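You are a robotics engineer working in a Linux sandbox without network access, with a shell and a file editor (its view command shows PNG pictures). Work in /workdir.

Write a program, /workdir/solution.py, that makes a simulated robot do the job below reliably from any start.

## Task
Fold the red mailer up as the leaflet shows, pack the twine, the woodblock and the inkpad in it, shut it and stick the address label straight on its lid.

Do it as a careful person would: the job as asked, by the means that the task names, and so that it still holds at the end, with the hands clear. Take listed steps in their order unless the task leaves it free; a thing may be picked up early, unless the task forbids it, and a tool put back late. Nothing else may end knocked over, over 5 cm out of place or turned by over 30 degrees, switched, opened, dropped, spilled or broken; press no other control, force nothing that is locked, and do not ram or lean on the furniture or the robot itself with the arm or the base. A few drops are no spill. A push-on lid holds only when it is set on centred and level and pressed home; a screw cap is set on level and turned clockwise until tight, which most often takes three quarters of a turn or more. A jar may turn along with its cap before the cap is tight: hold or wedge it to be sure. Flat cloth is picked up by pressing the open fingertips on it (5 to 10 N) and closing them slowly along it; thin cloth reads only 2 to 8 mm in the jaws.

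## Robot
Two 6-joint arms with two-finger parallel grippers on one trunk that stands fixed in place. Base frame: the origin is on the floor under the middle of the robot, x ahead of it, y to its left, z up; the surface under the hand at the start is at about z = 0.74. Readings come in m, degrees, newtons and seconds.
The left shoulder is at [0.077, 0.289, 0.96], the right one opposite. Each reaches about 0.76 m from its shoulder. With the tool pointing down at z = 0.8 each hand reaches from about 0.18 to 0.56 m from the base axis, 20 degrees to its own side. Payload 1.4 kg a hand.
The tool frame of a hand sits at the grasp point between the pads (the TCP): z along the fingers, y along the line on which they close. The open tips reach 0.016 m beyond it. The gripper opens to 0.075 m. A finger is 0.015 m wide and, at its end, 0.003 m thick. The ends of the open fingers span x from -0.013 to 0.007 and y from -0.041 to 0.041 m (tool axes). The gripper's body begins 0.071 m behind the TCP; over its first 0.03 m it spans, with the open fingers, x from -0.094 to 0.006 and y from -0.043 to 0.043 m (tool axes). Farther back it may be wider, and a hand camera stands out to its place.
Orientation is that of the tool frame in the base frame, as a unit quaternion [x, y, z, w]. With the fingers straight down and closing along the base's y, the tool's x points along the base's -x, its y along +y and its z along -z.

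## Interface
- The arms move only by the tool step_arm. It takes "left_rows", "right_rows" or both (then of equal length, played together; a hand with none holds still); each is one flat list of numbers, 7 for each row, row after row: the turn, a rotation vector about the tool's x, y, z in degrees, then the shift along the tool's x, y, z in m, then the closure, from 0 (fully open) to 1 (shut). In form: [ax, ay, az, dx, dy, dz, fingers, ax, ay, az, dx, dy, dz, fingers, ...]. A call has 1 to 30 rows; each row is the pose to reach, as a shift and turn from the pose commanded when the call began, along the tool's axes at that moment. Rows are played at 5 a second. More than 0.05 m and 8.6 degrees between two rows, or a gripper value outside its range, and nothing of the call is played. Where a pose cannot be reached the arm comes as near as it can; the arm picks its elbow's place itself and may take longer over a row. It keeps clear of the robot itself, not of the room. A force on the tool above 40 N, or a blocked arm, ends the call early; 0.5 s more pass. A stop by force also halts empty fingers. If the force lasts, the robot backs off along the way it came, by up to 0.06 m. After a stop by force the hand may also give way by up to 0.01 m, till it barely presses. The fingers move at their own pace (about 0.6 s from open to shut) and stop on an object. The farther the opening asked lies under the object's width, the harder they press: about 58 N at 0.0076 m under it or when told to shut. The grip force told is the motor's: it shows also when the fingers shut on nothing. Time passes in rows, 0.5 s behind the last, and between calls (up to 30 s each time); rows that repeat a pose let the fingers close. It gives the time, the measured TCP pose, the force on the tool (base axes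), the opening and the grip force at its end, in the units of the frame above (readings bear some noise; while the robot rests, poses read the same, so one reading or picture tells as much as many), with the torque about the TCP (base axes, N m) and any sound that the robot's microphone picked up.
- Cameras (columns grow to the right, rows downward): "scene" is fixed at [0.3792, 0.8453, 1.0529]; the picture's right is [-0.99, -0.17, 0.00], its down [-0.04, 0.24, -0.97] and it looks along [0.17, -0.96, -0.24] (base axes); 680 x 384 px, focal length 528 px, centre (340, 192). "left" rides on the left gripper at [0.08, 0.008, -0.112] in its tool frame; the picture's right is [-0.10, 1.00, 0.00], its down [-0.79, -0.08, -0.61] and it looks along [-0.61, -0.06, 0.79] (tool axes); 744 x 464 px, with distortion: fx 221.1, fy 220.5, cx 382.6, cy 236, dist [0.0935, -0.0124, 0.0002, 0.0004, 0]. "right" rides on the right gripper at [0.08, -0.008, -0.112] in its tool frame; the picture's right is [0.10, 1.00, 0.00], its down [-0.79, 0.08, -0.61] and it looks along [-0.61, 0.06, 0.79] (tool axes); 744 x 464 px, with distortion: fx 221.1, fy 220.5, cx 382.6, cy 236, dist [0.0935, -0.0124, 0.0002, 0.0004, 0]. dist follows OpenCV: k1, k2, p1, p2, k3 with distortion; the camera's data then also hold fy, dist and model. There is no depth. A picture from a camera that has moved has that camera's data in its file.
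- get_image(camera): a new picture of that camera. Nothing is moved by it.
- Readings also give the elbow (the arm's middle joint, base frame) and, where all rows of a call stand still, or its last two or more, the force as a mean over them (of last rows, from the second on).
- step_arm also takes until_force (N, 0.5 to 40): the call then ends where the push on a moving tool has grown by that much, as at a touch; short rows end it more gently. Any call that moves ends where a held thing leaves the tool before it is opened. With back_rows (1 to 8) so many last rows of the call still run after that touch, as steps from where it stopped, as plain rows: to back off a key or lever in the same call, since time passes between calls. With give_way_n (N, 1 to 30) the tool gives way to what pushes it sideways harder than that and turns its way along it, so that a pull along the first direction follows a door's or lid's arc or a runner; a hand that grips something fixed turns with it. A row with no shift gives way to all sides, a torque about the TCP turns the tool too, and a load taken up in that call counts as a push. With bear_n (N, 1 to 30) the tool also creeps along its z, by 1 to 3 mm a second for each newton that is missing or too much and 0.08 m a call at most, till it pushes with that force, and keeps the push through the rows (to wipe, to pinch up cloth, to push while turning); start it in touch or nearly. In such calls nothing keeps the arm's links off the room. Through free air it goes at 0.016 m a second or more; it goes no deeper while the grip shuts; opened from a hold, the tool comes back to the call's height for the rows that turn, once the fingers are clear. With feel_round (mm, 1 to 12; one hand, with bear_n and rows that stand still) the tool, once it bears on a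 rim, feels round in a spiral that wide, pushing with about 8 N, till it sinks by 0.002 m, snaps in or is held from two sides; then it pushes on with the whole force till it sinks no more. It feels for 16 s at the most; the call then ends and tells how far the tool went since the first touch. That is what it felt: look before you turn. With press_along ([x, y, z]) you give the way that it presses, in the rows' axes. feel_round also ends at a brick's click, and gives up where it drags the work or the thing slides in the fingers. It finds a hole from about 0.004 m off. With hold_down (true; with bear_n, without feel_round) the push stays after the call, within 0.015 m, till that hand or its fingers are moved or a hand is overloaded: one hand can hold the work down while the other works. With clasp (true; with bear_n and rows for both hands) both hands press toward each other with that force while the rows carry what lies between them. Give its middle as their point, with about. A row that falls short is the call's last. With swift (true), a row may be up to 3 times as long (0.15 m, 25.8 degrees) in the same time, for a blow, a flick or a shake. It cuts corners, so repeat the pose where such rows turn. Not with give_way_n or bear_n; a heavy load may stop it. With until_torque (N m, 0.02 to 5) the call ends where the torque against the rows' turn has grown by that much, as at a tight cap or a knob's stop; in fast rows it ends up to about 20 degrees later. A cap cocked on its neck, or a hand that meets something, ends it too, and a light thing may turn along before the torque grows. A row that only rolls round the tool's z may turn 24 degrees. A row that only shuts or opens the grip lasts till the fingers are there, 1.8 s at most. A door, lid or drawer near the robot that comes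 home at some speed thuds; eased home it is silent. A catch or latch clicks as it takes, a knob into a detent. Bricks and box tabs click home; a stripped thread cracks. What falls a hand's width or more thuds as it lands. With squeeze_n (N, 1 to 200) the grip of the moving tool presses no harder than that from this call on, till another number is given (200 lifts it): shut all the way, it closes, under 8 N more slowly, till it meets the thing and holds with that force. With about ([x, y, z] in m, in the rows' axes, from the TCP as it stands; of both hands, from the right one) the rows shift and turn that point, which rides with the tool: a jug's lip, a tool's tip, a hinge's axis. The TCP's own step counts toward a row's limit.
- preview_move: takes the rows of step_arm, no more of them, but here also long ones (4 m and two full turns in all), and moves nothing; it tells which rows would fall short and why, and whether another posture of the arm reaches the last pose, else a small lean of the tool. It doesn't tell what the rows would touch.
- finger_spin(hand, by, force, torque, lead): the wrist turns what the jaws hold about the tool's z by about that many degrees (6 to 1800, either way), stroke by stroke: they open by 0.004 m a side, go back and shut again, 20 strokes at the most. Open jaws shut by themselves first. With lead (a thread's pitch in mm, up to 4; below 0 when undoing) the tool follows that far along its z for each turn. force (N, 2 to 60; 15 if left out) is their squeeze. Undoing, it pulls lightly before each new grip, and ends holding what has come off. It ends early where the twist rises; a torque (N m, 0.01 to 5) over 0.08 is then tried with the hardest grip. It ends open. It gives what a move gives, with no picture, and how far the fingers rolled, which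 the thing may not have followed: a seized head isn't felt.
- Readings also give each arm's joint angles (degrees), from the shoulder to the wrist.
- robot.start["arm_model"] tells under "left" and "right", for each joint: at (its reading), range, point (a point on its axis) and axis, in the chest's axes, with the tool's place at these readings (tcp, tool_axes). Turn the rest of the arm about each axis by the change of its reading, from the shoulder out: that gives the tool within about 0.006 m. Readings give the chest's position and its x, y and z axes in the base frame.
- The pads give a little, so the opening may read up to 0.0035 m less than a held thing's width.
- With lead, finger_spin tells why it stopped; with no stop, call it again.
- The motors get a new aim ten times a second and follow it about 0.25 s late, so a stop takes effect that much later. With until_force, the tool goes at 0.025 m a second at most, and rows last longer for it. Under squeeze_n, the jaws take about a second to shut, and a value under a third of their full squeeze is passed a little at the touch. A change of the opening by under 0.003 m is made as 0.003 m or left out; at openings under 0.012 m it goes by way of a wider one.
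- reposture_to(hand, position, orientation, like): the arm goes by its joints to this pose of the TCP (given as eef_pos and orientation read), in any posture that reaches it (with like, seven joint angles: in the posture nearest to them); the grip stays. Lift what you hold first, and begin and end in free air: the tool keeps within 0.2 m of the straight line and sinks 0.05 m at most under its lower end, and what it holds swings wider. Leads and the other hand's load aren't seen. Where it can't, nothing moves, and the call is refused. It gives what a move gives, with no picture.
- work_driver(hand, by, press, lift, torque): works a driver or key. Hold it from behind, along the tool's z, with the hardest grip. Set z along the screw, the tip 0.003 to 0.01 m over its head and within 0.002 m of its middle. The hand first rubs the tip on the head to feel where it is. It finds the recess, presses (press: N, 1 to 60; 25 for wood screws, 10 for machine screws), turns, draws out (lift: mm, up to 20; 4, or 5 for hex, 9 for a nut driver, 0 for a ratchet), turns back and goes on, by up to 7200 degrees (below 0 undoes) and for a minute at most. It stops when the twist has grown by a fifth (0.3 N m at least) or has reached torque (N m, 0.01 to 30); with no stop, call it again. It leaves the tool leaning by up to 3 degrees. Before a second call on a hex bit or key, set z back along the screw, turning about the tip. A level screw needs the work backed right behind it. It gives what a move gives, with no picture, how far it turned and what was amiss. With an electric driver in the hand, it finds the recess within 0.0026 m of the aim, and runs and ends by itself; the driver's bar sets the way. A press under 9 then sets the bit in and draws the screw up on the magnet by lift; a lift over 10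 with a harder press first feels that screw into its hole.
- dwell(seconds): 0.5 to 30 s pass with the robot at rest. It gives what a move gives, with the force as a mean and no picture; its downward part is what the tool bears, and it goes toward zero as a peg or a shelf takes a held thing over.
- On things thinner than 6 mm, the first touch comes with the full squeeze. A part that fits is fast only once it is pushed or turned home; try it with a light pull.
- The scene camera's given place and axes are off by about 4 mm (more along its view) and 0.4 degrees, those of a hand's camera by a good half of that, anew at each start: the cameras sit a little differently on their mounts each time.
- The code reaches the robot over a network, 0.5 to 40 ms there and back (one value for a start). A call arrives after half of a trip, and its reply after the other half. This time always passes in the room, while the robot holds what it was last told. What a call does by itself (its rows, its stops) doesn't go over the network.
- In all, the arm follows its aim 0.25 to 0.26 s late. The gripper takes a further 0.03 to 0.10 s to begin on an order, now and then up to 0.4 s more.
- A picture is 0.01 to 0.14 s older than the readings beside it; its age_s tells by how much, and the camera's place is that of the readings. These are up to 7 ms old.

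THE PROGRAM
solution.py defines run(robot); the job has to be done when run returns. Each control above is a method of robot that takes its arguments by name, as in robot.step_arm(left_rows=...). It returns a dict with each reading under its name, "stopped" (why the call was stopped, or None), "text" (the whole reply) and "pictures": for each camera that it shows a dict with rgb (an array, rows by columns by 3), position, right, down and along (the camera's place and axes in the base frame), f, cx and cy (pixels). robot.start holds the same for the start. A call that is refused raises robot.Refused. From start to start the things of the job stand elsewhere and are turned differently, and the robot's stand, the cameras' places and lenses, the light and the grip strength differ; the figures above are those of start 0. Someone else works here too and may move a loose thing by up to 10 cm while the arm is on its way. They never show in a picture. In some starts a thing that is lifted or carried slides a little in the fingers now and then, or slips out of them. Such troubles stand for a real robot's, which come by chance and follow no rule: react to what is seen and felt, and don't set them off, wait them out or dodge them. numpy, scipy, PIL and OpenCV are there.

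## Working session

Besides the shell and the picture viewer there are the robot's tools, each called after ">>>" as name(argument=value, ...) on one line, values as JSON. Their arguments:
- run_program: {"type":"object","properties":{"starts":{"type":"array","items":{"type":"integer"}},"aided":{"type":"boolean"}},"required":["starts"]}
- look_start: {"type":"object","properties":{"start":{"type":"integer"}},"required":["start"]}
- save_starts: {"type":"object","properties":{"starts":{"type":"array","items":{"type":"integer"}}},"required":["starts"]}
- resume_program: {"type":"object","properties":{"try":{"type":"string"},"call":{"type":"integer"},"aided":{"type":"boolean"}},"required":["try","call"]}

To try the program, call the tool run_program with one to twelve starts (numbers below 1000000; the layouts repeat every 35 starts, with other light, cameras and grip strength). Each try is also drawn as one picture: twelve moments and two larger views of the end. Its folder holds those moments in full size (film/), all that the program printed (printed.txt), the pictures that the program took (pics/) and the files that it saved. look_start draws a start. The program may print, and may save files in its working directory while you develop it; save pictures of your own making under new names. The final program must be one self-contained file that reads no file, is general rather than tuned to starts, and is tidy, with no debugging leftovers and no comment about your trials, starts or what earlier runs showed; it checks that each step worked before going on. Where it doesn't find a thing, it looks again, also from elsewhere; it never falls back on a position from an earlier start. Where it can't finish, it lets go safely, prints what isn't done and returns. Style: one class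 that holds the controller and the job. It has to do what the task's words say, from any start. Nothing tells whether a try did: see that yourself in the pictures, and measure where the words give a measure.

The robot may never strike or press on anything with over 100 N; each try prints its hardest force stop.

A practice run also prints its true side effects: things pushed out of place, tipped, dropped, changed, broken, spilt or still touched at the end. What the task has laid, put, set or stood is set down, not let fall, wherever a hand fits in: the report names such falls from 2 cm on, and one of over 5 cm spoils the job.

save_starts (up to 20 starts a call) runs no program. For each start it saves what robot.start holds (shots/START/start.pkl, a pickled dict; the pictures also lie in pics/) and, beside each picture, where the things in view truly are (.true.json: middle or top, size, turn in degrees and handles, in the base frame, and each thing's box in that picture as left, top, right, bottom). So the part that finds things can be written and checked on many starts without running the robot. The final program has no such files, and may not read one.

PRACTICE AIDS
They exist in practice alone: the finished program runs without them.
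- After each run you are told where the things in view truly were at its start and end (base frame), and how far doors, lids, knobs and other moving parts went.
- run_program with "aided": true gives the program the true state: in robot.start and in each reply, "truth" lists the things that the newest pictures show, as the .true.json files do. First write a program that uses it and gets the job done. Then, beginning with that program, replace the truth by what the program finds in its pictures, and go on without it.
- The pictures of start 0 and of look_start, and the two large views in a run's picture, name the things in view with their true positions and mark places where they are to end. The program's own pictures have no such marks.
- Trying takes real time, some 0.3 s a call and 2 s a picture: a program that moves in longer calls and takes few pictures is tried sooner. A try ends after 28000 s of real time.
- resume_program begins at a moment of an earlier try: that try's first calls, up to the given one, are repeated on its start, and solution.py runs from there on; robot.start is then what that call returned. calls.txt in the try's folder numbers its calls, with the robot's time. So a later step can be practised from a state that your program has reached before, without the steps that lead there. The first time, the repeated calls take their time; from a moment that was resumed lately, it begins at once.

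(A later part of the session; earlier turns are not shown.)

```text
truly, at the start (base frame, m): red mailer middle [0.481, -0.071, 0.741], turned -125.0 degrees; twine middle [0.457, 0.277, 0.749], turned -7.0 degrees; red mailer inside top [0.484, -0.073, 0.743], turned -125.0 degrees; woodblock middle [0.43, 0.137, 0.749], turned -48.0 degrees; inkpad middle [0.558, 0.201, 0.749], turned 75.0 degrees; address label middle [0.396, -0.315, 0.815], turned -127.0 degrees; red mailer right front ear middle [0.349, -0.113, 0.741], turned to -0.0 degrees (shut 90.0, open 0.0); red mailer front wall middle [0.411, -0.022, 0.741], turned to 0.0 degrees (shut 90.0, open 0.0); red mailer right outer wall middle [0.414, -0.167, 0.741], turned to -0.0 degrees (shut 90.0, open 0.0); red mailer right wall top middle [0.396, -0.194, 0.741], turned to 0.0 degrees (shut 90.0, open 0.0); red mailer right inner wall middle [0.377, -0.22, 0.741], turned to 0.0 degrees (shut 90.0, open 0.0); red mailer right back ear middle [0.487, -0.209, 0.741], turned to 0.0 degrees (shut 90.0, open 0.0); red mailer left front ear middle [0.475, 0.067, 0.741], turned to -0.0 degrees (shut 90.0, open 0.0); red mailer back wall middle [0.551, -0.12, 0.741], turned to -0.0 degrees (shut 90.0, open 0.0); label feeder middle [0.43, -0.34, 0.777], turned -127.0 degrees; red mailer left outer wall middle [0.548, 0.026, 0.741], turned to -0.0 degrees (shut 90.0, open 0.0)
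truly, at the end (base frame, m): address label middle [0.432, -0.043, 0.799], turned -95.0 degrees; label feeder middle [0.43, -0.34, 0.777], turned -127.0 degrees; red mailer right wall top middle [0.425, -0.106, 0.8], turned to 82.0 degrees (shut 90.0, open 0.0); red mailer right outer wall middle [0.425, -0.109, 0.771], turned to 89.6 degrees (shut 90.0, open 0.0); red mailer right inner wall middle [0.426, -0.102, 0.772], turned to 97.2 degrees (shut 90.0, open 0.0); red mailer right lid wing middle [0.427, -0.093, 0.776], turned to 102.0 degrees (shut 90.0, open 0.0); red mailer left wall top middle [0.439, 0.064, 0.8], turned to 85.4 degrees (shut 90.0, open 0.0); red mailer left outer wall middle [0.44, 0.067, 0.771], turned to 89.5 degrees (shut 90.0, open 0.0); red mailer left inner wall middle [0.439, 0.06, 0.772], turned to 93.8 degrees (shut 90.0, open 0.0); red mailer left lid wing middle [0.439, 0.051, 0.776], turned to 103.3 degrees (shut 90.0, open 0.0); red mailer lid middle [0.433, -0.021, 0.797], turned to 91.5 degrees (shut 90.0, open 0.0); red mailer front wall middle [0.376, -0.016, 0.77], turned to 89.3 degrees (shut 90.0, open 0.0); red mailer tuck flap middle [0.379, -0.017, 0.769], turned to 88.0 degrees (shut 90.0, open 0.0); red mailer back wall middle [0.488, -0.026, 0.771], turned to 90.9 degrees (shut 90.0, open 0.0); folded red t-shirt middle [0.495, -0.594, 0.771], turned -89.0 degrees; folded red t-shirt middle [0.505, -0.59, 0.75], turned -91.0 degrees
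truly, parts that move: red mailer right front ear turns from 90 (shut) to 0 (open) degrees: -0 at the start, -49.7 to 160.4 on the way, 89.5 at the end; red mailer front wall turns from 90 (shut) to 0 (open) degrees: 0 at the start, 0 to 154.4 on the way, 89.3 at the end; red mailer right outer wall turns from 90 (shut) to 0 (open) degrees: -0 at the start, -0 to 90.4 on the way, 89.6 at the end; red mailer right wall top turns from 90 (shut) to 0 (open) degrees: 0 at the start, 0 to 99.5 on the way, 82 at the end; red mailer right inner wall turns from 90 (shut) to 0 (open) degrees: 0 at the start, 0 to 103.5 on the way, 97.2 at the end; red mailer right back ear turns from 90 (shut) to 0 (open) degrees: 0 at the start, -55.2 to 166 on the way, 89.5 at the end; red mailer left front ear turns from 90 (shut) to 0 (open) degrees: -0 at the start, -21.4 to 163.2 on the way, 89.5 at the end; red mailer back wall turns from 90 (shut) to 0 (open) degrees: -0 at the start, -0.1 to 155.8 on the way, 90.9 at the end

start 466: the program ran to its end; ended at 807 s after 500 calls; force stops 1, the hardest at 44 N; side effects: none; picture: runs/106_start466/film.png
truly, at the start (base frame, m): red mailer middle [0.478, -0.038, 0.741], turned -52.0 degrees; twine middle [0.271, 0.212, 0.749], turned -70.0 degrees; red mailer inside top [0.481, -0.035, 0.743], turned -52.0 degrees; woodblock middle [0.447, 0.232, 0.749], turned -10.0 degrees; inkpad middle [0.253, 0.021, 0.749], turned 88.0 degrees; address label middle [0.5, -0.398, 0.815], turned -128.0 degrees; red mailer left inner wall middle [0.365, 0.105, 0.741], turned to 0.0 degrees (shut 90.0, open 0.0); red mailer left wall top middle [0.385, 0.08, 0.741], turned to 0.0 degrees (shut 90.0, open 0.0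); red mailer front wall middle [0.411, -0.09, 0.741], turned to 0.0 degrees (shut 90.0, open 0.0); red mailer left outer wall middle [0.405, 0.055, 0.741], turned to -0.0 degrees (shut 90.0, open 0.0); red mailer right front ear middle [0.479, -0.176, 0.741], turned to -0.0 degrees (shut 90.0, open 0.0); red mailer left front ear middle [0.344, -0.004, 0.741], turned to -0.0 degrees (shut 90.0, open 0.0); red mailer left back ear middle [0.476, 0.101, 0.741], turned to 0.0 degrees (shut 90.0, open 0.0); red mailer right outer wall middle [0.55, -0.13, 0.741], turned to -0.0 degrees (shut 90.0, open 0.0); red mailer right wall top middle [0.57, -0.155, 0.741], turned to 0.0 degrees (shut 90.0, open 0.0); red mailer right inner wall middle [0.59, -0.18, 0.741], turned to 0.0 degrees (shut 90.0, open 0.0)
truly, at the end (base frame, m): red mailer middle [0.435, -0.038, 0.741], turned -56.0 degrees; address label middle [0.442, -0.052, 0.799], turned -57.0 degrees; label feeder middle [0.534, -0.425, 0.777], turned -128.0 degrees; red mailer right front ear middle [0.457, -0.126, 0.769], turned to 89.5 degrees (shut 90.0, open 0.0); red mailer right wall top middle [0.483, -0.108, 0.799], turned to 93.7 degrees (shut 90.0, open 0.0); red mailer front wall middle [0.388, -0.07, 0.77], turned to 89.4 degrees (shut 90.0, open 0.0); red mailer tuck flap middle [0.391, -0.068, 0.769], turned to 88.1 degrees (shut 90.0, open 0.0); red mailer right outer wall middle [0.485, -0.111, 0.771], turned to 89.5 degrees (shut 90.0, open 0.0); red mailer left wall top middle [0.387, 0.032, 0.8], turned to 87.3 degrees (shut 90.0, open 0.0); red mailer right inner wall middle [0.481, -0.105, 0.771], turned to 85.6 degrees (shut 90.0, open 0.0); red mailer left outer wall middle [0.385,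 0.035, 0.771], turned to 89.5 degrees (shut 90.0, open 0.0); red mailer left inner wall middle [0.389, 0.029, 0.771], turned to 92.0 degrees (shut 90.0, open 0.0); red mailer lid middle [0.436, -0.037, 0.797], turned to 91.4 degrees (shut 90.0, open 0.0); red mailer left lid wing middle [0.395, 0.022, 0.776], turned to 103.2 degrees (shut 90.0, open 0.0); red mailer back wall middle [0.481, -0.006, 0.771], turned to 91.0 degrees (shut 90.0, open 0.0); folded red t-shirt middle [0.395, -0.695, 0.771], turned -89.0 degrees
truly, parts that move: red mailer left inner wall turns from 90 (shut) to 0 (open) degrees: 0 at the start, 0 to 101.2 on the way, 92 at the end; red mailer left wall top turns from 90 (shut) to 0 (open) degrees: 0 at the start, 0 to 99.1 on the way, 87.3 at the end; red mailer front wall turns from 90 (shut) to 0 (open) degrees: 0 at the start, 0 to 150 on the way, 89.4 at the end; red mailer left outer wall turns from 90 (shut) to 0 (open) degrees: -0 at the start, -0 to 90.4 on the way, 89.5 at the end; red mailer right front ear turns from 90 (shut) to 0 (open) degrees: -0 at the start, -33 to 168.2 on the way, 89.5 at the end; red mailer left front ear turns from 90 (shut) to 0 (open) degrees: -0 at the start, -13.6 to 160.5 on the way, 89.5 at the end; red mailer left back ear turns from 90 (shut) to 0 (open) degrees: 0 at the start, -54.6 to 172 on the way, 89.5 at the end; red mailer right outer wall turns from 90 (shut) to 0 (open) degrees: -0 at the start, -0 to 90.5 on the way, 89.5 at the end

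start 471: the program ran to its end; ended at 792 s after 496 calls; force stops 0; side effects: none; picture: runs/106_start471/film.png
truly, at the start (base frame, m): red mailer middle [0.421, -0.114, 0.741], turned -118.0 degrees; twine middle [0.291, 0.215, 0.749], turned 23.0 degrees; red mailer inside top [0.425, -0.116, 0.743], turned -118.0 degrees; woodblock middle [0.367, 0.164, 0.749], turned -63.0 degrees; inkpad middle [0.473, 0.183, 0.749], turned -129.0 degrees; address label middle [0.555, -0.447, 0.815], turned -78.0 degrees; red mailer right outer wall middle [0.366, -0.218, 0.741], turned to -0.0 degrees (shut 90.0, open 0.0); red mailer right wall top middle [0.351, -0.247, 0.741], turned to 0.0 degrees (shut 90.0, open 0.0); red mailer right inner wall middle [0.336, -0.275, 0.741], turned to 0.0 degrees (shut 90.0, open 0.0); red mailer right back ear middle [0.444, -0.251, 0.741], turned to 0.0 degrees (shut 90.0, open 0.0); red mailer right front ear middle [0.295, -0.172, 0.741], turned to -0.0 degrees (shut 90.0, open 0.0); red mailer back wall middle [0.497, -0.155, 0.741], turned to -0.0 degrees (shut 90.0, open 0.0); red mailer front wall middle [0.346, -0.075, 0.741], turned to 0.0 degrees (shut 90.0, open 0.0); red mailer right lid wing middle [0.526, -0.281, 0.741], turned to 0.0 degrees (shut 90.0, open 0.0); red mailer lid middle [0.571, -0.194, 0.741], turned to -0.0 degrees (shut 90.0, open 0.0); red mailer left outer wall middle [0.476, -0.011, 0.741], turned to -0.0 degrees (shut 90.0, open 0.0)
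truly, at the end (base frame, m): red mailer middle [0.437, -0.02, 0.741], turned -50.0 degrees; address label middle [0.448, -0.033, 0.799], turned -50.0 degrees; red mailer left wall top middle [0.383, 0.045, 0.8], turned to 87.3 degrees (shut 90.0, open 0.0); red mailer right wall top middle [0.492, -0.086, 0.8], turned to 88.1 degrees (shut 90.0, open 0.0); red mailer front wall middle [0.394, -0.056, 0.77], turned to 89.4 degrees (shut 90.0, open 0.0); red mailer tuck flap middle [0.396, -0.054, 0.769], turned to 88.1 degrees (shut 90.0, open 0.0); red mailer left outer wall middle [0.381, 0.048, 0.771], turned to 89.5 degrees (shut 90.0, open 0.0); red mailer left inner wall middle [0.385, 0.042, 0.771], turned to 92.0 degrees (shut 90.0, open 0.0); red mailer left lid wing middle [0.392, 0.036, 0.776], turned to 103.2 degrees (shut 90.0, open 0.0); red mailer right outer wall middle [0.494, -0.088, 0.771], turned to 89.5 degrees (shut 90.0, open 0.0); red mailer right lid wing middle [0.484, -0.076, 0.776], turned to 101.9 degrees (shut 90.0, open 0.0); red mailer right inner wall middle [0.489, -0.083, 0.771], turned to 91.2 degrees (shut 90.0, open 0.0); red mailer lid middle [0.438, -0.02, 0.797], turned to 91.5 degrees (shut 90.0, open 0.0); label feeder middle [0.597, -0.438, 0.777], turned -78.0 degrees; red mailer back wall middle [0.481, 0.016, 0.771], turned to 90.9 degrees (shut 90.0, open 0.0); folded red t-shirt middle [0.445, -0.695, 0.771], turned -89.0 degrees
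truly, parts that move: red mailer right outer wall turns from 90 (shut) to 0 (open) degrees: -0 at the start, -0 to 90.5 on the way, 89.5 at the end; red mailer right wall top turns from 90 (shut) to 0 (open) degrees: 0 at the start, -0.1 to 99.2 on the way, 88.1 at the end; red mailer right inner wall turns from 90 (shut) to 0 (open) degrees: 0 at the start, 0 to 110.2 on the way, 91.2 at the end; red mailer right back ear turns from 90 (shut) to 0 (open) degrees: 0 at the start, -50 to 165 on the way, 89.5 at the end; red mailer right front ear turns from 90 (shut) to 0 (open) degrees: -0 at the start, -59.6 to 165.7 on the way, 89.5 at the end; red mailer back wall turns from 90 (shut) to 0 (open) degrees: -0 at the start, -0.1 to 154.3 on the way, 90.9 at the end; red mailer front wall turns from 90 (shut) to 0 (open) degrees: 0 at the start, 0 to 157.4 on the way, 89.4 at the end; red mailer right lid wing turns from 90 (shut) to 0 (open) degrees: 0 at the start, -0.9 to 172 on the way, 101.9 at the end

start 473: the program ran to its end; ended at 791 s after 481 calls; force stops 0; side effects: none; picture: runs/106_start473/film.png
truly, at the start (base frame, m): red mailer middle [0.412, -0.105, 0.741], turned -5.0 degrees; twine middle [0.256, 0.166, 0.749], turned -22.0 degrees; red mailer inside top [0.412, -0.101, 0.743], turned -5.0 degrees; woodblock middle [0.309, 0.249, 0.749], turned 77.0 degrees; inkpad middle [0.532, 0.226, 0.749], turned -88.0 degrees; address label middle [0.517, -0.426, 0.815], turned -65.0 degrees; red mailer left lid wing middle [0.328, 0.073, 0.741], turned to 0.0 degrees (shut 90.0, open 0.0); folded red t-shirt middle [0.395, -0.645, 0.771], turned -89.0 degrees; red mailer left back ear middle [0.309, -0.012, 0.741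], turned to 0.0 degrees (shut 90.0, open 0.0); red mailer lid middle [0.425, 0.064, 0.741], turned to -0.0 degrees (shut 90.0, open 0.0); folded red t-shirt middle [0.405, -0.64, 0.75], turned -91.0 degrees; red mailer tuck flap middle [0.432, 0.144, 0.741], turned to -0.0 degrees (shut 90.0, open 0.0); red mailer back wall middle [0.419, -0.019, 0.741], turned to -0.0 degrees (shut 90.0, open 0.0); red mailer left outer wall middle [0.295, -0.095, 0.741], turned to -0.0 degrees (shut 90.0, open 0.0); red mailer left wall top middle [0.262, -0.093, 0.741], turned to 0.0 degrees (shut 90.0, open 0.0); red mailer left inner wall middle [0.231, -0.09, 0.741], turned to 0.0 degrees (shut 90.0, open 0.0)
truly, at the end (base frame, m): red mailer middle [0.438, -0.032, 0.741], turned -54.0 degrees; address label middle [0.445, -0.047, 0.799], turned -55.0 degrees; red mailer right front ear middle [0.462, -0.12, 0.769], turned to 89.5 degrees (shut 90.0, open 0.0); label feeder middle [0.556, -0.408, 0.777], turned -65.0 degrees; red mailer right wall top middle [0.488, -0.101, 0.799], turned to 93.5 degrees (shut 90.0, open 0.0); red mailer front wall middle [0.392, -0.066, 0.77], turned to 89.4 degrees (shut 90.0, open 0.0); red mailer left wall top middle [0.388, 0.037, 0.8], turned to 84.9 degrees (shut 90.0, open 0.0); red mailer tuck flap middle [0.394, -0.064, 0.769], turned to 88.0 degrees (shut 90.0, open 0.0); red mailer right outer wall middle [0.49, -0.104, 0.771], turned to 89.5 degrees (shut 90.0, open 0.0); red mailer right inner wall middle [0.486, -0.098, 0.771], turned to 85.8 degrees (shut 90.0, open 0.0); red mailer left outer wall middle [0.386, 0.04, 0.771], turned to 89.5 degrees (shut 90.0, open 0.0); red mailer left inner wall middle [0.39, 0.034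, 0.772], turned to 94.3 degrees (shut 90.0, open 0.0); red mailer left lid wing middle [0.396, 0.027, 0.776], turned to 103.2 degrees (shut 90.0, open 0.0); red mailer lid middle [0.438, -0.032, 0.797], turned to 91.5 degrees (shut 90.0, open 0.0); folded red t-shirt middle [0.395, -0.645, 0.771], turned -89.0 degrees; folded red t-shirt middle [0.405, -0.64, 0.75], turned -91.0 degrees
truly, parts that move: red mailer left lid wing turns from 90 (shut) to 0 (open) degrees: 0 at the start, 0 to 172 on the way, 103.2 at the end; red mailer left back ear turns from 90 (shut) to 0 (open) degrees: 0 at the start, -16.5 to 172 on the way, 89.5 at the end; red mailer lid turns from 90 (shut) to 0 (open) degrees: -0 at the start, -34.5 to 91.5 on the way, 91.5 at the end; red mailer tuck flap turns from 90 (shut) to 0 (open) degrees: -0 at the start, -19.1 to 116 on the way, 88 at the end; red mailer back wall turns from 90 (shut) to 0 (open) degrees: -0 at the start, -0.1 to 151.2 on the way, 90.9 at the end; red mailer left outer wall turns from 90 (shut) to 0 (open) degrees: -0 at the start, -0 to 90.4 on the way, 89.5 at the end; red mailer left wall top turns from 90 (shut) to 0 (open) degrees: 0 at the start, 0 to 99 on the way, 84.9 at the end; red mailer left inner wall turns from 90 (shut) to 0 (open) degrees: 0 at the start, 0 to 107.9 on the way, 94.3 at the end

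start 475: the program ran to its end; ended at 900 s after 532 calls; force stops 0; side effects: none; picture: runs/106_start475/film.png
truly, at the start (base frame, m): red mailer middle [0.342, -0.207, 0.741], turned -93.0 degrees; twine middle [0.48, 0.134, 0.749], turned -164.0 degrees; red mailer inside top [0.346, -0.207, 0.743], turned -93.0 degrees; woodblock middle [0.263, 0.134, 0.749], turned -42.0 degrees; inkpad middle [0.42, 0.067, 0.749], turned 165.0 degrees; address label middle [0.237, -0.465, 0.815], turned -110.0 degrees; red mailer front wall middle [0.257, -0.203, 0.741], turned to 0.0 degrees (shut 90.0, open 0.0); red mailer right outer wall middle [0.337, -0.324, 0.741], turned to -0.0 degrees (shut 90.0, open 0.0); red mailer right front ear middle [0.253, -0.313, 0.741], turned to -0.0 degrees (shut 90.0, open 0.0); red mailer back wall middle [0.428, -0.211, 0.741], turned to -0.0 degrees (shut 90.0, open 0.0); red mailer right wall top middle [0.335, -0.356, 0.741], turned to 0.0 degrees (shut 90.0, open 0.0); red mailer right back ear middle [0.421, -0.32, 0.741], turned to 0.0 degrees (shut 90.0, open 0.0); red mailer left outer wall middle [0.347, -0.089, 0.741], turned to -0.0 degrees (shut 90.0, open 0.0); red mailer left front ear middle [0.263, -0.093, 0.741], turned to -0.0 degrees (shut 90.0, open 0.0); red mailer right inner wall middle [0.334, -0.388, 0.741], turned to 0.0 degrees (shut 90.0, open 0.0); red mailer left back ear middle [0.431, -0.101, 0.741], turned to 0.0 degrees (shut 90.0, open 0.0)
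truly, at the end (base frame, m): address label middle [0.434, -0.034, 0.799], turned -86.0 degrees; label feeder middle [0.27, -0.478, 0.777], turned -110.0 degrees; red mailer right wall top middle [0.44, -0.097, 0.8], turned to 84.3 degrees (shut 90.0, open 0.0); red mailer left wall top middle [0.425, 0.072, 0.799], turned to 93.2 degrees (shut 90.0, open 0.0); red mailer right outer wall middle [0.441, -0.101, 0.771], turned to 89.5 degrees (shut 90.0, open 0.0); red mailer right inner wall middle [0.44, -0.093, 0.772], turned to 94.9 degrees (shut 90.0, open 0.0); red mailer right lid wing middle [0.44, -0.085, 0.776], turned to 102.1 degrees (shut 90.0, open 0.0); red mailer left outer wall middle [0.425, 0.076, 0.771], turned to 89.5 degrees (shut 90.0, open 0.0); red mailer left inner wall middle [0.425, 0.069, 0.771], turned to 86.1 degrees (shut 90.0, open 0.0); red mailer left lid wing middle [0.427, 0.059, 0.776], turned to 103.2 degrees (shut 90.0, open 0.0); red mailer front wall middle [0.376, -0.018, 0.77], turned to 89.4 degrees (shut 90.0, open 0.0); red mailer tuck flap middle [0.379, -0.017, 0.769], turned to 88.0 degrees (shut 90.0, open 0.0); red mailer lid middle [0.433, -0.012, 0.797], turned to 91.5 degrees (shut 90.0, open 0.0); red mailer back wall middle [0.488, -0.007, 0.771], turned to 90.9 degrees (shut 90.0, open 0.0)
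truly, parts that move: red mailer front wall turns from 90 (shut) to 0 (open) degrees: 0 at the start, 0 to 154.5 on the way, 89.4 at the end; red mailer right outer wall turns from 90 (shut) to 0 (open) degrees: -0 at the start, -0 to 90.4 on the way, 89.5 at the end; red mailer right front ear turns from 90 (shut) to 0 (open) degrees: -0 at the start, -50 to 164.3 on the way, 89.5 at the end; red mailer back wall turns from 90 (shut) to 0 (open) degrees: -0 at the start, -0.1 to 152.7 on the way, 90.9 at the end; red mailer right wall top turns from 90 (shut) to 0 (open) degrees: 0 at the start, 0 to 99.3 on the way, 84.3 at the end; red mailer right back ear turns from 90 (shut) to 0 (open) degrees: 0 at the start, -44.4 to 161.2 on the way, 89.5 at the end; red mailer left outer wall turns from 90 (shut) to 0 (open) degrees: -0 at the start, -0 to 90.5 on the way, 89.5 at the end; red mailer left front ear turns from 90 (shut) to 0 (open) degrees: -0 at the start, -50 to 161.6 on the way, 89.5 at the end

start 477: the program ran to its end; ended at 774 s after 477 calls; force stops 0; side effects: none; picture: runs/106_start477/film.png
truly, at the start (base frame, m): red mailer middle [0.468, -0.117, 0.741], turned -4.0 degrees; twine middle [0.611, 0.224, 0.749], turned 1.0 degrees; red mailer inside top [0.468, -0.113, 0.743], turned -4.0 degrees; woodblock middle [0.327, 0.157, 0.749], turned -15.0 degrees; inkpad middle [0.365, 0.245, 0.749], turned 68.0 degrees; address label middle [0.458, -0.44, 0.815], turned -90.0 degrees; red mailer left front ear middle [0.353, -0.194, 0.741], turned to -0.0 degrees (shut 90.0, open 0.0); red mailer front wall middle [0.463, -0.202, 0.741], turned to 0.0 degrees (shut 90.0, open 0.0); red mailer left outer wall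 middle [0.351, -0.11, 0.741], turned to -0.0 degrees (shut 90.0, open 0.0); red mailer left wall top middle [0.318, -0.108, 0.741], turned to 0.0 degrees (shut 90.0, open 0.0); red mailer left inner wall middle [0.287, -0.106, 0.741], turned to 0.0 degrees (shut 90.0, open 0.0); red mailer left back ear middle [0.364, -0.026, 0.741], turned to 0.0 degrees (shut 90.0, open 0.0); red mailer back wall middle [0.473, -0.031, 0.741], turned to -0.0 degrees (shut 90.0, open 0.0); red mailer right front ear middle [0.572, -0.208, 0.741], turned to -0.0 degrees (shut 90.0, open 0.0); red mailer left lid wing middle [0.381, 0.059, 0.741], turned to 0.0 degrees (shut 90.0, open 0.0); red mailer right outer wall middle [0.585, -0.124, 0.741], turned to -0.0 degrees (shut 90.0, open 0.0)
truly, at the end (base frame, m): red mailer middle [0.434, -0.036, 0.741], turned -55.0 degrees; address label middle [0.443, -0.046, 0.799], turned -55.0 degrees; label feeder middle [0.501, -0.44, 0.777], turned -90.0 degrees; red mailer right front ear middle [0.457, -0.123, 0.769], turned to 89.5 degrees (shut 90.0, open 0.0); red mailer right wall top middle [0.483, -0.105, 0.799], turned to 92.3 degrees (shut 90.0, open 0.0); red mailer front wall middle [0.388, -0.068, 0.77], turned to 89.4 degrees (shut 90.0, open 0.0); red mailer tuck flap middle [0.39, -0.067, 0.769], turned to 88.1 degrees (shut 90.0, open 0.0); red mailer right outer wall middle [0.485, -0.108, 0.771], turned to 89.5 degrees (shut 90.0, open 0.0); red mailer right lid wing middle [0.476, -0.094, 0.776], turned to 102.1 degrees (shut 90.0, open 0.0); red mailer right inner wall middle [0.481, -0.102, 0.771], turned to 86.9 degrees (shut 90.0, open 0.0); red mailer left wall top middle [0.385, 0.034, 0.8], turned to 85.7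 degrees (shut 90.0, open 0.0); red mailer left outer wall middle [0.383, 0.037, 0.771], turned to 89.5 degrees (shut 90.0, open 0.0); red mailer lid middle [0.434, -0.035, 0.797], turned to 91.4 degrees (shut 90.0, open 0.0); red mailer left inner wall middle [0.387, 0.031, 0.772], turned to 93.5 degrees (shut 90.0, open 0.0); red mailer left lid wing middle [0.393, 0.024, 0.776], turned to 103.2 degrees (shut 90.0, open 0.0); red mailer back wall middle [0.48, -0.003, 0.771], turned to 91.0 degrees (shut 90.0, open 0.0)
truly, parts that move: red mailer left front ear turns from 90 (shut) to 0 (open) degrees: -0 at the start, -51.2 to 166.8 on the way, 89.5 at the end; red mailer front wall turns from 90 (shut) to 0 (open) degrees: 0 at the start, 0 to 154.6 on the way, 89.4 at the end; red mailer left outer wall turns from 90 (shut) to 0 (open) degrees: -0 at the start, -0 to 90.5 on the way, 89.5 at the end; red mailer left wall top turns from 90 (shut) to 0 (open) degrees: 0 at the start, 0 to 99.2 on the way, 85.7 at the end; red mailer left inner wall turns from 90 (shut) to 0 (open) degrees: 0 at the start, 0 to 110.6 on the way, 93.5 at the end; red mailer left back ear turns from 90 (shut) to 0 (open) degrees: 0 at the start, -14.6 to 170.3 on the way, 89.5 at the end; red mailer back wall turns from 90 (shut) to 0 (open) degrees: -0 at the start, -0.1 to 150.3 on the way, 91 at the end; red mailer right front ear turns from 90 (shut) to 0 (open) degrees: -0 at the start, -51.2 to 163.1 on the way, 89.5 at the end

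start 481: the program ran to its end; ended at 857 s after 502 calls; force stops 0; side effects: none; picture: runs/106_start481/film.png
truly, at the start (base frame, m): red mailer middle [0.421, 0.083, 0.741], turned -61.0 degrees; twine middle [0.221, 0.311, 0.749], turned 142.0 degrees; red mailer inside top [0.424, 0.085, 0.743], turned -61.0 degrees; woodblock middle [0.43, 0.366, 0.749], turned 90.0 degrees; inkpad middle [0.431, 0.291, 0.749], turned -20.0 degrees; address label middle [0.505, -0.259, 0.815], turned -63.0 degrees; red mailer front wall middle [0.346, 0.041, 0.741], turned to 0.0 degrees (shut 90.0, open 0.0); red mailer right front ear middle [0.401, -0.054, 0.741], turned to -0.0 degrees (shut 90.0, open 0.0); red mailer left front ear middle [0.293, 0.137, 0.741], turned to -0.0 degrees (shut 90.0, open 0.0); red mailer left inner wall middle [0.332, 0.241, 0.741], turned to 0.0 degrees (shut 90.0, open 0.0); red mailer left wall top middle [0.347, 0.213, 0.741], turned to 0.0 degrees (shut 90.0, open 0.0); red mailer left outer wall middle [0.363, 0.185, 0.741], turned to -0.0 degrees (shut 90.0, open 0.0); red mailer left back ear middle [0.44, 0.22, 0.741], turned to 0.0 degrees (shut 90.0, open 0.0); red mailer right outer wall middle [0.478, -0.02, 0.741], turned to -0.0 degrees (shut 90.0, open 0.0); red mailer right wall top middle [0.494, -0.048, 0.741], turned to 0.0 degrees (shut 90.0, open 0.0); red mailer right inner wall middle [0.51, -0.076, 0.741], turned to 0.0 degrees (shut 90.0, open 0.0)
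truly, at the end (base frame, m): red mailer middle [0.433, -0.016, 0.741], turned -55.0 degrees; address label middle [0.442, -0.026, 0.799], turned -55.0 degrees; label feeder middle [0.544, -0.239, 0.777], turned -63.0 degrees; red mailer left wall top middle [0.385, 0.054, 0.8], turned to 87.6 degrees (shut 90.0, open 0.0); folded red t-shirt middle [0.395, -0.545, 0.771], turned -89.0 degrees; folded red t-shirt middle [0.405, -0.541, 0.75], turned -91.0 degrees; red mailer left outer wall middle [0.383, 0.057, 0.771], turned to 89.5 degrees (shut 90.0, open 0.0); red mailer right wall top middle [0.482, -0.086, 0.8], turned to 84.1 degrees (shut 90.0, open 0.0); red mailer left inner wall middle [0.387, 0.051, 0.771], turned to 91.7 degrees (shut 90.0, open 0.0); red mailer left lid wing middle [0.393, 0.044, 0.776], turned to 103.2 degrees (shut 90.0, open 0.0); red mailer front wall middle [0.387, -0.048, 0.77], turned to 89.4 degrees (shut 90.0, open 0.0); red mailer right outer wall middle [0.484, -0.089, 0.771], turned to 89.5 degrees (shut 90.0, open 0.0); red mailer tuck flap middle [0.389, -0.046, 0.769], turned to 88.0 degrees (shut 90.0, open 0.0); red mailer right inner wall middle [0.48, -0.083, 0.772], turned to 95.2 degrees (shut 90.0, open 0.0); red mailer right lid wing middle [0.475, -0.075, 0.776], turned to 102.0 degrees (shut 90.0, open 0.0); red mailer lid middle [0.434, -0.015, 0.797], turned to 91.5 degrees (shut 90.0, open 0.0)
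truly, parts that move: red mailer front wall turns from 90 (shut) to 0 (open) degrees: 0 at the start, 0 to 155.9 on the way, 89.4 at the end; red mailer right front ear turns from 90 (shut) to 0 (open) degrees: -0 at the start, -24.2 to 165.3 on the way, 89.5 at the end; red mailer left front ear turns from 90 (shut) to 0 (open) degrees: -0 at the start, -54.5 to 163.9 on the way, 89.5 at the end; red mailer left inner wall turns from 90 (shut) to 0 (open) degrees: 0 at the start, 0 to 101.9 on the way, 91.7 at the end; red mailer left wall top turns from 90 (shut) to 0 (open) degrees: 0 at the start, 0 to 99 on the way, 87.6 at the end; red mailer left outer wall turns from 90 (shut) to 0 (open) degrees: -0 at the start, -0 to 90.5 on the way, 89.5 at the end; red mailer left back ear turns from 90 (shut) to 0 (open) degrees: 0 at the start, -53.5 to 172 on the way, 89.5 at the end; red mailer right outer wall turns from 90 (shut) to 0 (open) degrees: -0 at the start, -0.3 to 90.5 on the way, 89.5 at the end

start 483: the program ran to its end; ended at 806 s after 500 calls; force stops 0; side effects: none; picture: runs/106_start483/film.png
truly, at the start (base frame, m): red mailer middle [0.441, -0.16, 0.741], turned -82.0 degrees; twine middle [0.634, 0.035, 0.749], turned 131.0 degrees; red mailer inside top [0.445, -0.159, 0.743], turned -82.0 degrees; woodblock middle [0.477, 0.134, 0.749], turned 166.0 degrees; inkpad middle [0.361, 0.178, 0.749], turned -108.0 degrees; address label middle [0.54, -0.388, 0.815], turned -119.0 degrees; red mailer left inner wall middle [0.415, 0.02, 0.741], turned to 0.0 degrees (shut 90.0, open 0.0); red mailer left wall top middle [0.42, -0.011, 0.741], turned to 0.0 degrees (shut 90.0, open 0.0); red mailer left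 front ear middle [0.342, -0.063, 0.741], turned to -0.0 degrees (shut 90.0, open 0.0); red mailer left outer wall middle [0.424, -0.043, 0.741], turned to -0.0 degrees (shut 90.0, open 0.0); red mailer left back ear middle [0.509, -0.039, 0.741], turned to 0.0 degrees (shut 90.0, open 0.0); red mailer front wall middle [0.357, -0.172, 0.741], turned to 0.0 degrees (shut 90.0, open 0.0); red mailer right front ear middle [0.374, -0.28, 0.741], turned to -0.0 degrees (shut 90.0, open 0.0); red mailer left lid wing middle [0.596, -0.038, 0.741], turned to 0.0 degrees (shut 90.0, open 0.0); red mailer back wall middle [0.526, -0.147, 0.741], turned to -0.0 degrees (shut 90.0, open 0.0); red mailer right inner wall middle [0.468, -0.339, 0.741], turned to 0.0 degrees (shut 90.0, open 0.0)
truly, at the end (base frame, m): red mailer middle [0.434, 0.004, 0.741], turned -70.0 degrees; address label middle [0.441, -0.013, 0.799], turned -69.0 degrees; red mailer left wall top middle [0.405, 0.084, 0.799], turned to 92.7 degrees (shut 90.0, open 0.0); red mailer left outer wall middle [0.403, 0.087, 0.771], turned to 89.5 degrees (shut 90.0, open 0.0); red mailer left inner wall middle [0.406, 0.08, 0.771], turned to 86.6 degrees (shut 90.0, open 0.0); red mailer left lid wing middle [0.41, 0.072, 0.776], turned to 103.2 degrees (shut 90.0, open 0.0); red mailer right wall top middle [0.464, -0.076, 0.799], turned to 91.5 degrees (shut 90.0, open 0.0); red mailer right outer wall middle [0.465, -0.079, 0.771], turned to 89.5 degrees (shut 90.0, open 0.0); label feeder middle [0.578, -0.41, 0.777], turned -119.0 degrees; red mailer right inner wall middle [0.462, -0.073, 0.771], turned to 87.8 degrees (shut 90.0, open 0.0); red mailer right lid wing middle [0.46, -0.064, 0.776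], turned to 102.1 degrees (shut 90.0, open 0.0); red mailer front wall middle [0.381, -0.016, 0.77], turned to 89.4 degrees (shut 90.0, open 0.0); red mailer tuck flap middle [0.384, -0.015, 0.769], turned to 88.0 degrees (shut 90.0, open 0.0); red mailer lid middle [0.435, 0.004, 0.797], turned to 91.5 degrees (shut 90.0, open 0.0); red mailer back wall middle [0.487, 0.023, 0.771], turned to 90.9 degrees (shut 90.0, open 0.0)
truly, parts that move: red mailer left inner wall turns from 90 (shut) to 0 (open) degrees: 0 at the start, 0 to 111.4 on the way, 86.6 at the end; red mailer left wall top turns from 90 (shut) to 0 (open) degrees: 0 at the start, 0 to 99 on the way, 92.7 at the end; red mailer left front ear turns from 90 (shut) to 0 (open) degrees: -0 at the start, -60.7 to 165.3 on the way, 89.5 at the end; red mailer left outer wall turns from 90 (shut) to 0 (open) degrees: -0 at the start, -0.1 to 90.5 on the way, 89.5 at the end; red mailer left back ear turns from 90 (shut) to 0 (open) degrees: 0 at the start, -47.9 to 172 on the way, 89.5 at the end; red mailer front wall turns from 90 (shut) to 0 (open) degrees: 0 at the start, 0 to 157.6 on the way, 89.4 at the end; red mailer right front ear turns from 90 (shut) to 0 (open) degrees: -0 at the start, -27.5 to 164.2 on the way, 89.5 at the end; red mailer left lid wing turns from 90 (shut) to 0 (open) degrees: 0 at the start, 0 to 172 on the way, 103.2 at the end

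start 489: the program ran to its end; ended at 826 s after 495 calls; force stops 0; side effects: none; picture: runs/106_start489/film.png
truly, at the start (base frame, m): red mailer middle [0.516, -0.219, 0.741], turned -36.0 degrees; twine middle [0.466, 0.079, 0.749], turned -114.0 degrees; red mailer inside top [0.518, -0.216, 0.743], turned -36.0 degrees; woodblock middle [0.345, 0.054, 0.749], turned 92.0 degrees; inkpad middle [0.404, 0.145, 0.749], turned -178.0 degrees; address label middle [0.316, -0.516, 0.815], turned -77.0 degrees; red mailer left front ear middle [0.377, -0.223, 0.741], turned to -0.0 degrees (shut 90.0, open 0.0); red mailer front wall middle [0.466, -0.288, 0.741], turned to 0.0 degrees (shut 90.0, open 0.0); red mailer left outer wall middle [0.42, -0.15, 0.741], turned to -0.0 degrees (shut 90.0, open 0.0); red mailer left wall top middle [0.394, -0.131, 0.741], turned to 0.0 degrees (shut 90.0, open 0.0); label feeder middle [0.358, -0.506, 0.777], turned -77.0 degrees; red mailer left inner wall middle [0.368, -0.113, 0.741], turned to 0.0 degrees (shut 90.0, open 0.0); red mailer right front ear middle [0.555, -0.351, 0.741], turned to -0.0 degrees (shut 90.0, open 0.0); red mailer left back ear middle [0.476, -0.086, 0.741], turned to 0.0 degrees (shut 90.0, open 0.0); red mailer back wall middle [0.566, -0.149, 0.741], turned to -0.0 degrees (shut 90.0, open 0.0); red mailer right outer wall middle [0.611, -0.288, 0.741], turned to -0.0 degrees (shut 90.0, open 0.0)
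truly, at the end (base frame, m): address label middle [0.437, -0.021, 0.799], turned -86.0 degrees; label feeder middle [0.358, -0.506, 0.777], turned -77.0 degrees; red mailer left wall top middle [0.43, 0.084, 0.8], turned to 89.8 degrees (shut 90.0, open 0.0); red mailer right wall top middle [0.446, -0.086, 0.8], turned to 90.1 degrees (shut 90.0, open 0.0); red mailer left outer wall middle [0.43, 0.087, 0.771], turned to 89.5 degrees (shut 90.0, open 0.0); red mailer right outer wall middle [0.446, -0.089, 0.771], turned to 89.5 degrees (shut 90.0, open 0.0); red mailer left inner wall middle [0.431, 0.08, 0.771], turned to 89.5 degrees (shut 90.0, open 0.0); red mailer right inner wall middle [0.445, -0.082, 0.771], turned to 89.1 degrees (shut 90.0, open 0.0); red mailer left lid wing middle [0.432, 0.071, 0.776], turned to 103.2 degrees (shut 90.0, open 0.0); red mailer right lid wing middle [0.445, -0.073, 0.776], turned to 102.0 degrees (shut 90.0, open 0.0); red mailer front wall middle [0.381, -0.006, 0.77], turned to 89.4 degrees (shut 90.0, open 0.0); red mailer tuck flap middle [0.384, -0.006, 0.769], turned to 88.0 degrees (shut 90.0, open 0.0); red mailer lid middle [0.439, -0.001, 0.797], turned to 91.5 degrees (shut 90.0, open 0.0); red mailer back wall middle [0.494, 0.004, 0.771], turned to 90.9 degrees (shut 90.0, open 0.0)
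truly, parts that move: red mailer left front ear turns from 90 (shut) to 0 (open) degrees: -0 at the start, -49.4 to 161.7 on the way, 89.5 at the end; red mailer front wall turns from 90 (shut) to 0 (open) degrees: 0 at the start, 0 to 154.3 on the way, 89.4 at the end; red mailer left outer wall turns from 90 (shut) to 0 (open) degrees: -0 at the start, -0 to 90.4 on the way, 89.5 at the end; red mailer left wall top turns from 90 (shut) to 0 (open) degrees: 0 at the start, 0 to 99.1 on the way, 89.8 at the end; red mailer left inner wall turns from 90 (shut) to 0 (open) degrees: 0 at the start, 0 to 111.3 on the way, 89.5 at the end; red mailer right front ear turns from 90 (shut) to 0 (open) degrees: -0 at the start, -49.4 to 163 on the way, 89.5 at the end; red mailer left back ear turns from 90 (shut) to 0 (open) degrees: 0 at the start, -16.7 to 172 on the way, 89.7 at the end; red mailer back wall turns from 90 (shut) to 0 (open) degrees: -0 at the start, -0.1 to 151.2 on the way, 90.9 at the end
```

```bash
cd /workdir && cmp solution.py bak/final_106.py && cat runs/106_*/printed.txt | wc -c && ls runs/106_start457/film && python3 - <<'E'
import cv2,glob,json,numpy as np
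tiles=[]
for R in sorted(glob.glob('runs/106_*')):
    best=None
    for f in sorted(glob.glob(R+'/pics/*_left.png'),key=lambda f:int(f.split('/')[-1].split('_')[0])):
        im=cv2.imread(f); b,g,r=im.astype(int).transpose(2,0,1)
        green=cv2.erode(((g>r+18)&(g>b)).astype(np.uint8),np.ones((3,3))); green[260:]=0
        red=(r>1.8*g)&(r>40)
        n,l,s,c=cv2.connectedComponentsWithStats(green)
        for k in range(1,n):
            x,y=c[k].astype(int)
            if 300<s[k,4]<6000 and 50<y and 200<x<560 and red[max(y-70,0):y+70,x-90:x+90].mean()>.45: best=(f,x,y)
    f,x,y=best; y=max(y,110)
    a=cv2.imread(f)[y-110:y+110,x-140:x+140].copy()
    fs=sorted(glob.glob(R+'/film/*')); e=cv2.imread(R+'/film.png')
    last=[x for x in fs if x.split('/')[-1][0].isdigit()][-1]; e=cv2.imread(last)
    b,g,r=e.astype(int).transpose(2,0,1); m=cv2.morphologyEx(((r>2.6*g)&(r>45)&(b<1.25*g)).astype(np.uint8),cv2.MORPH_CLOSE,np.ones((5,5)))
    n,l,s,c=cv2.connectedComponentsWithStats(m); k=1+s[1:,4].argmax(); w=int(s[k,2]*1.5)
    e=cv2.resize(cv2.getRectSubPix(e,(w,int(w*220/280)),tuple(c[k]-[0,w*.05])),(280,220),interpolation=cv2.INTER_CUBIC)
    cv2.putText(a,R[-3:],(5,22),0,.7,(0,255,255),2); tiles.append(np.hstack([a,e]))
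cv2.imwrite('/tmp/o.jpg',np.vstack([np.hstack(tiles[i:i+3]) for i in range(0,12,3)]))
E
grep -n "reposture" runs/106_*/calls.txt | cut -c10-60
```

```text
0
00_0s.png
01_35s.png
02_90s.png
03_119s.png
04_144s.png
05_202s.png
06_293s.png
07_411s.png
08_530s.png
09_658s.png
10_747s.png
11_838s.png
start459/calls.txt:452:452 722.9 s reposture_to
start459/calls.txt:453:453 723.7 s reposture_to
start459/calls.txt:464:464 753.0 s reposture_to
start459/calls.txt:465:465 753.7 s reposture_to
start466/calls.txt:381:381 603.6 s reposture_to
start466/calls.txt:382:382 604.4 s reposture_to
start466/calls.txt:465:465 740.7 s reposture_to
start466/calls.txt:466:466 741.5 s reposture_to
```

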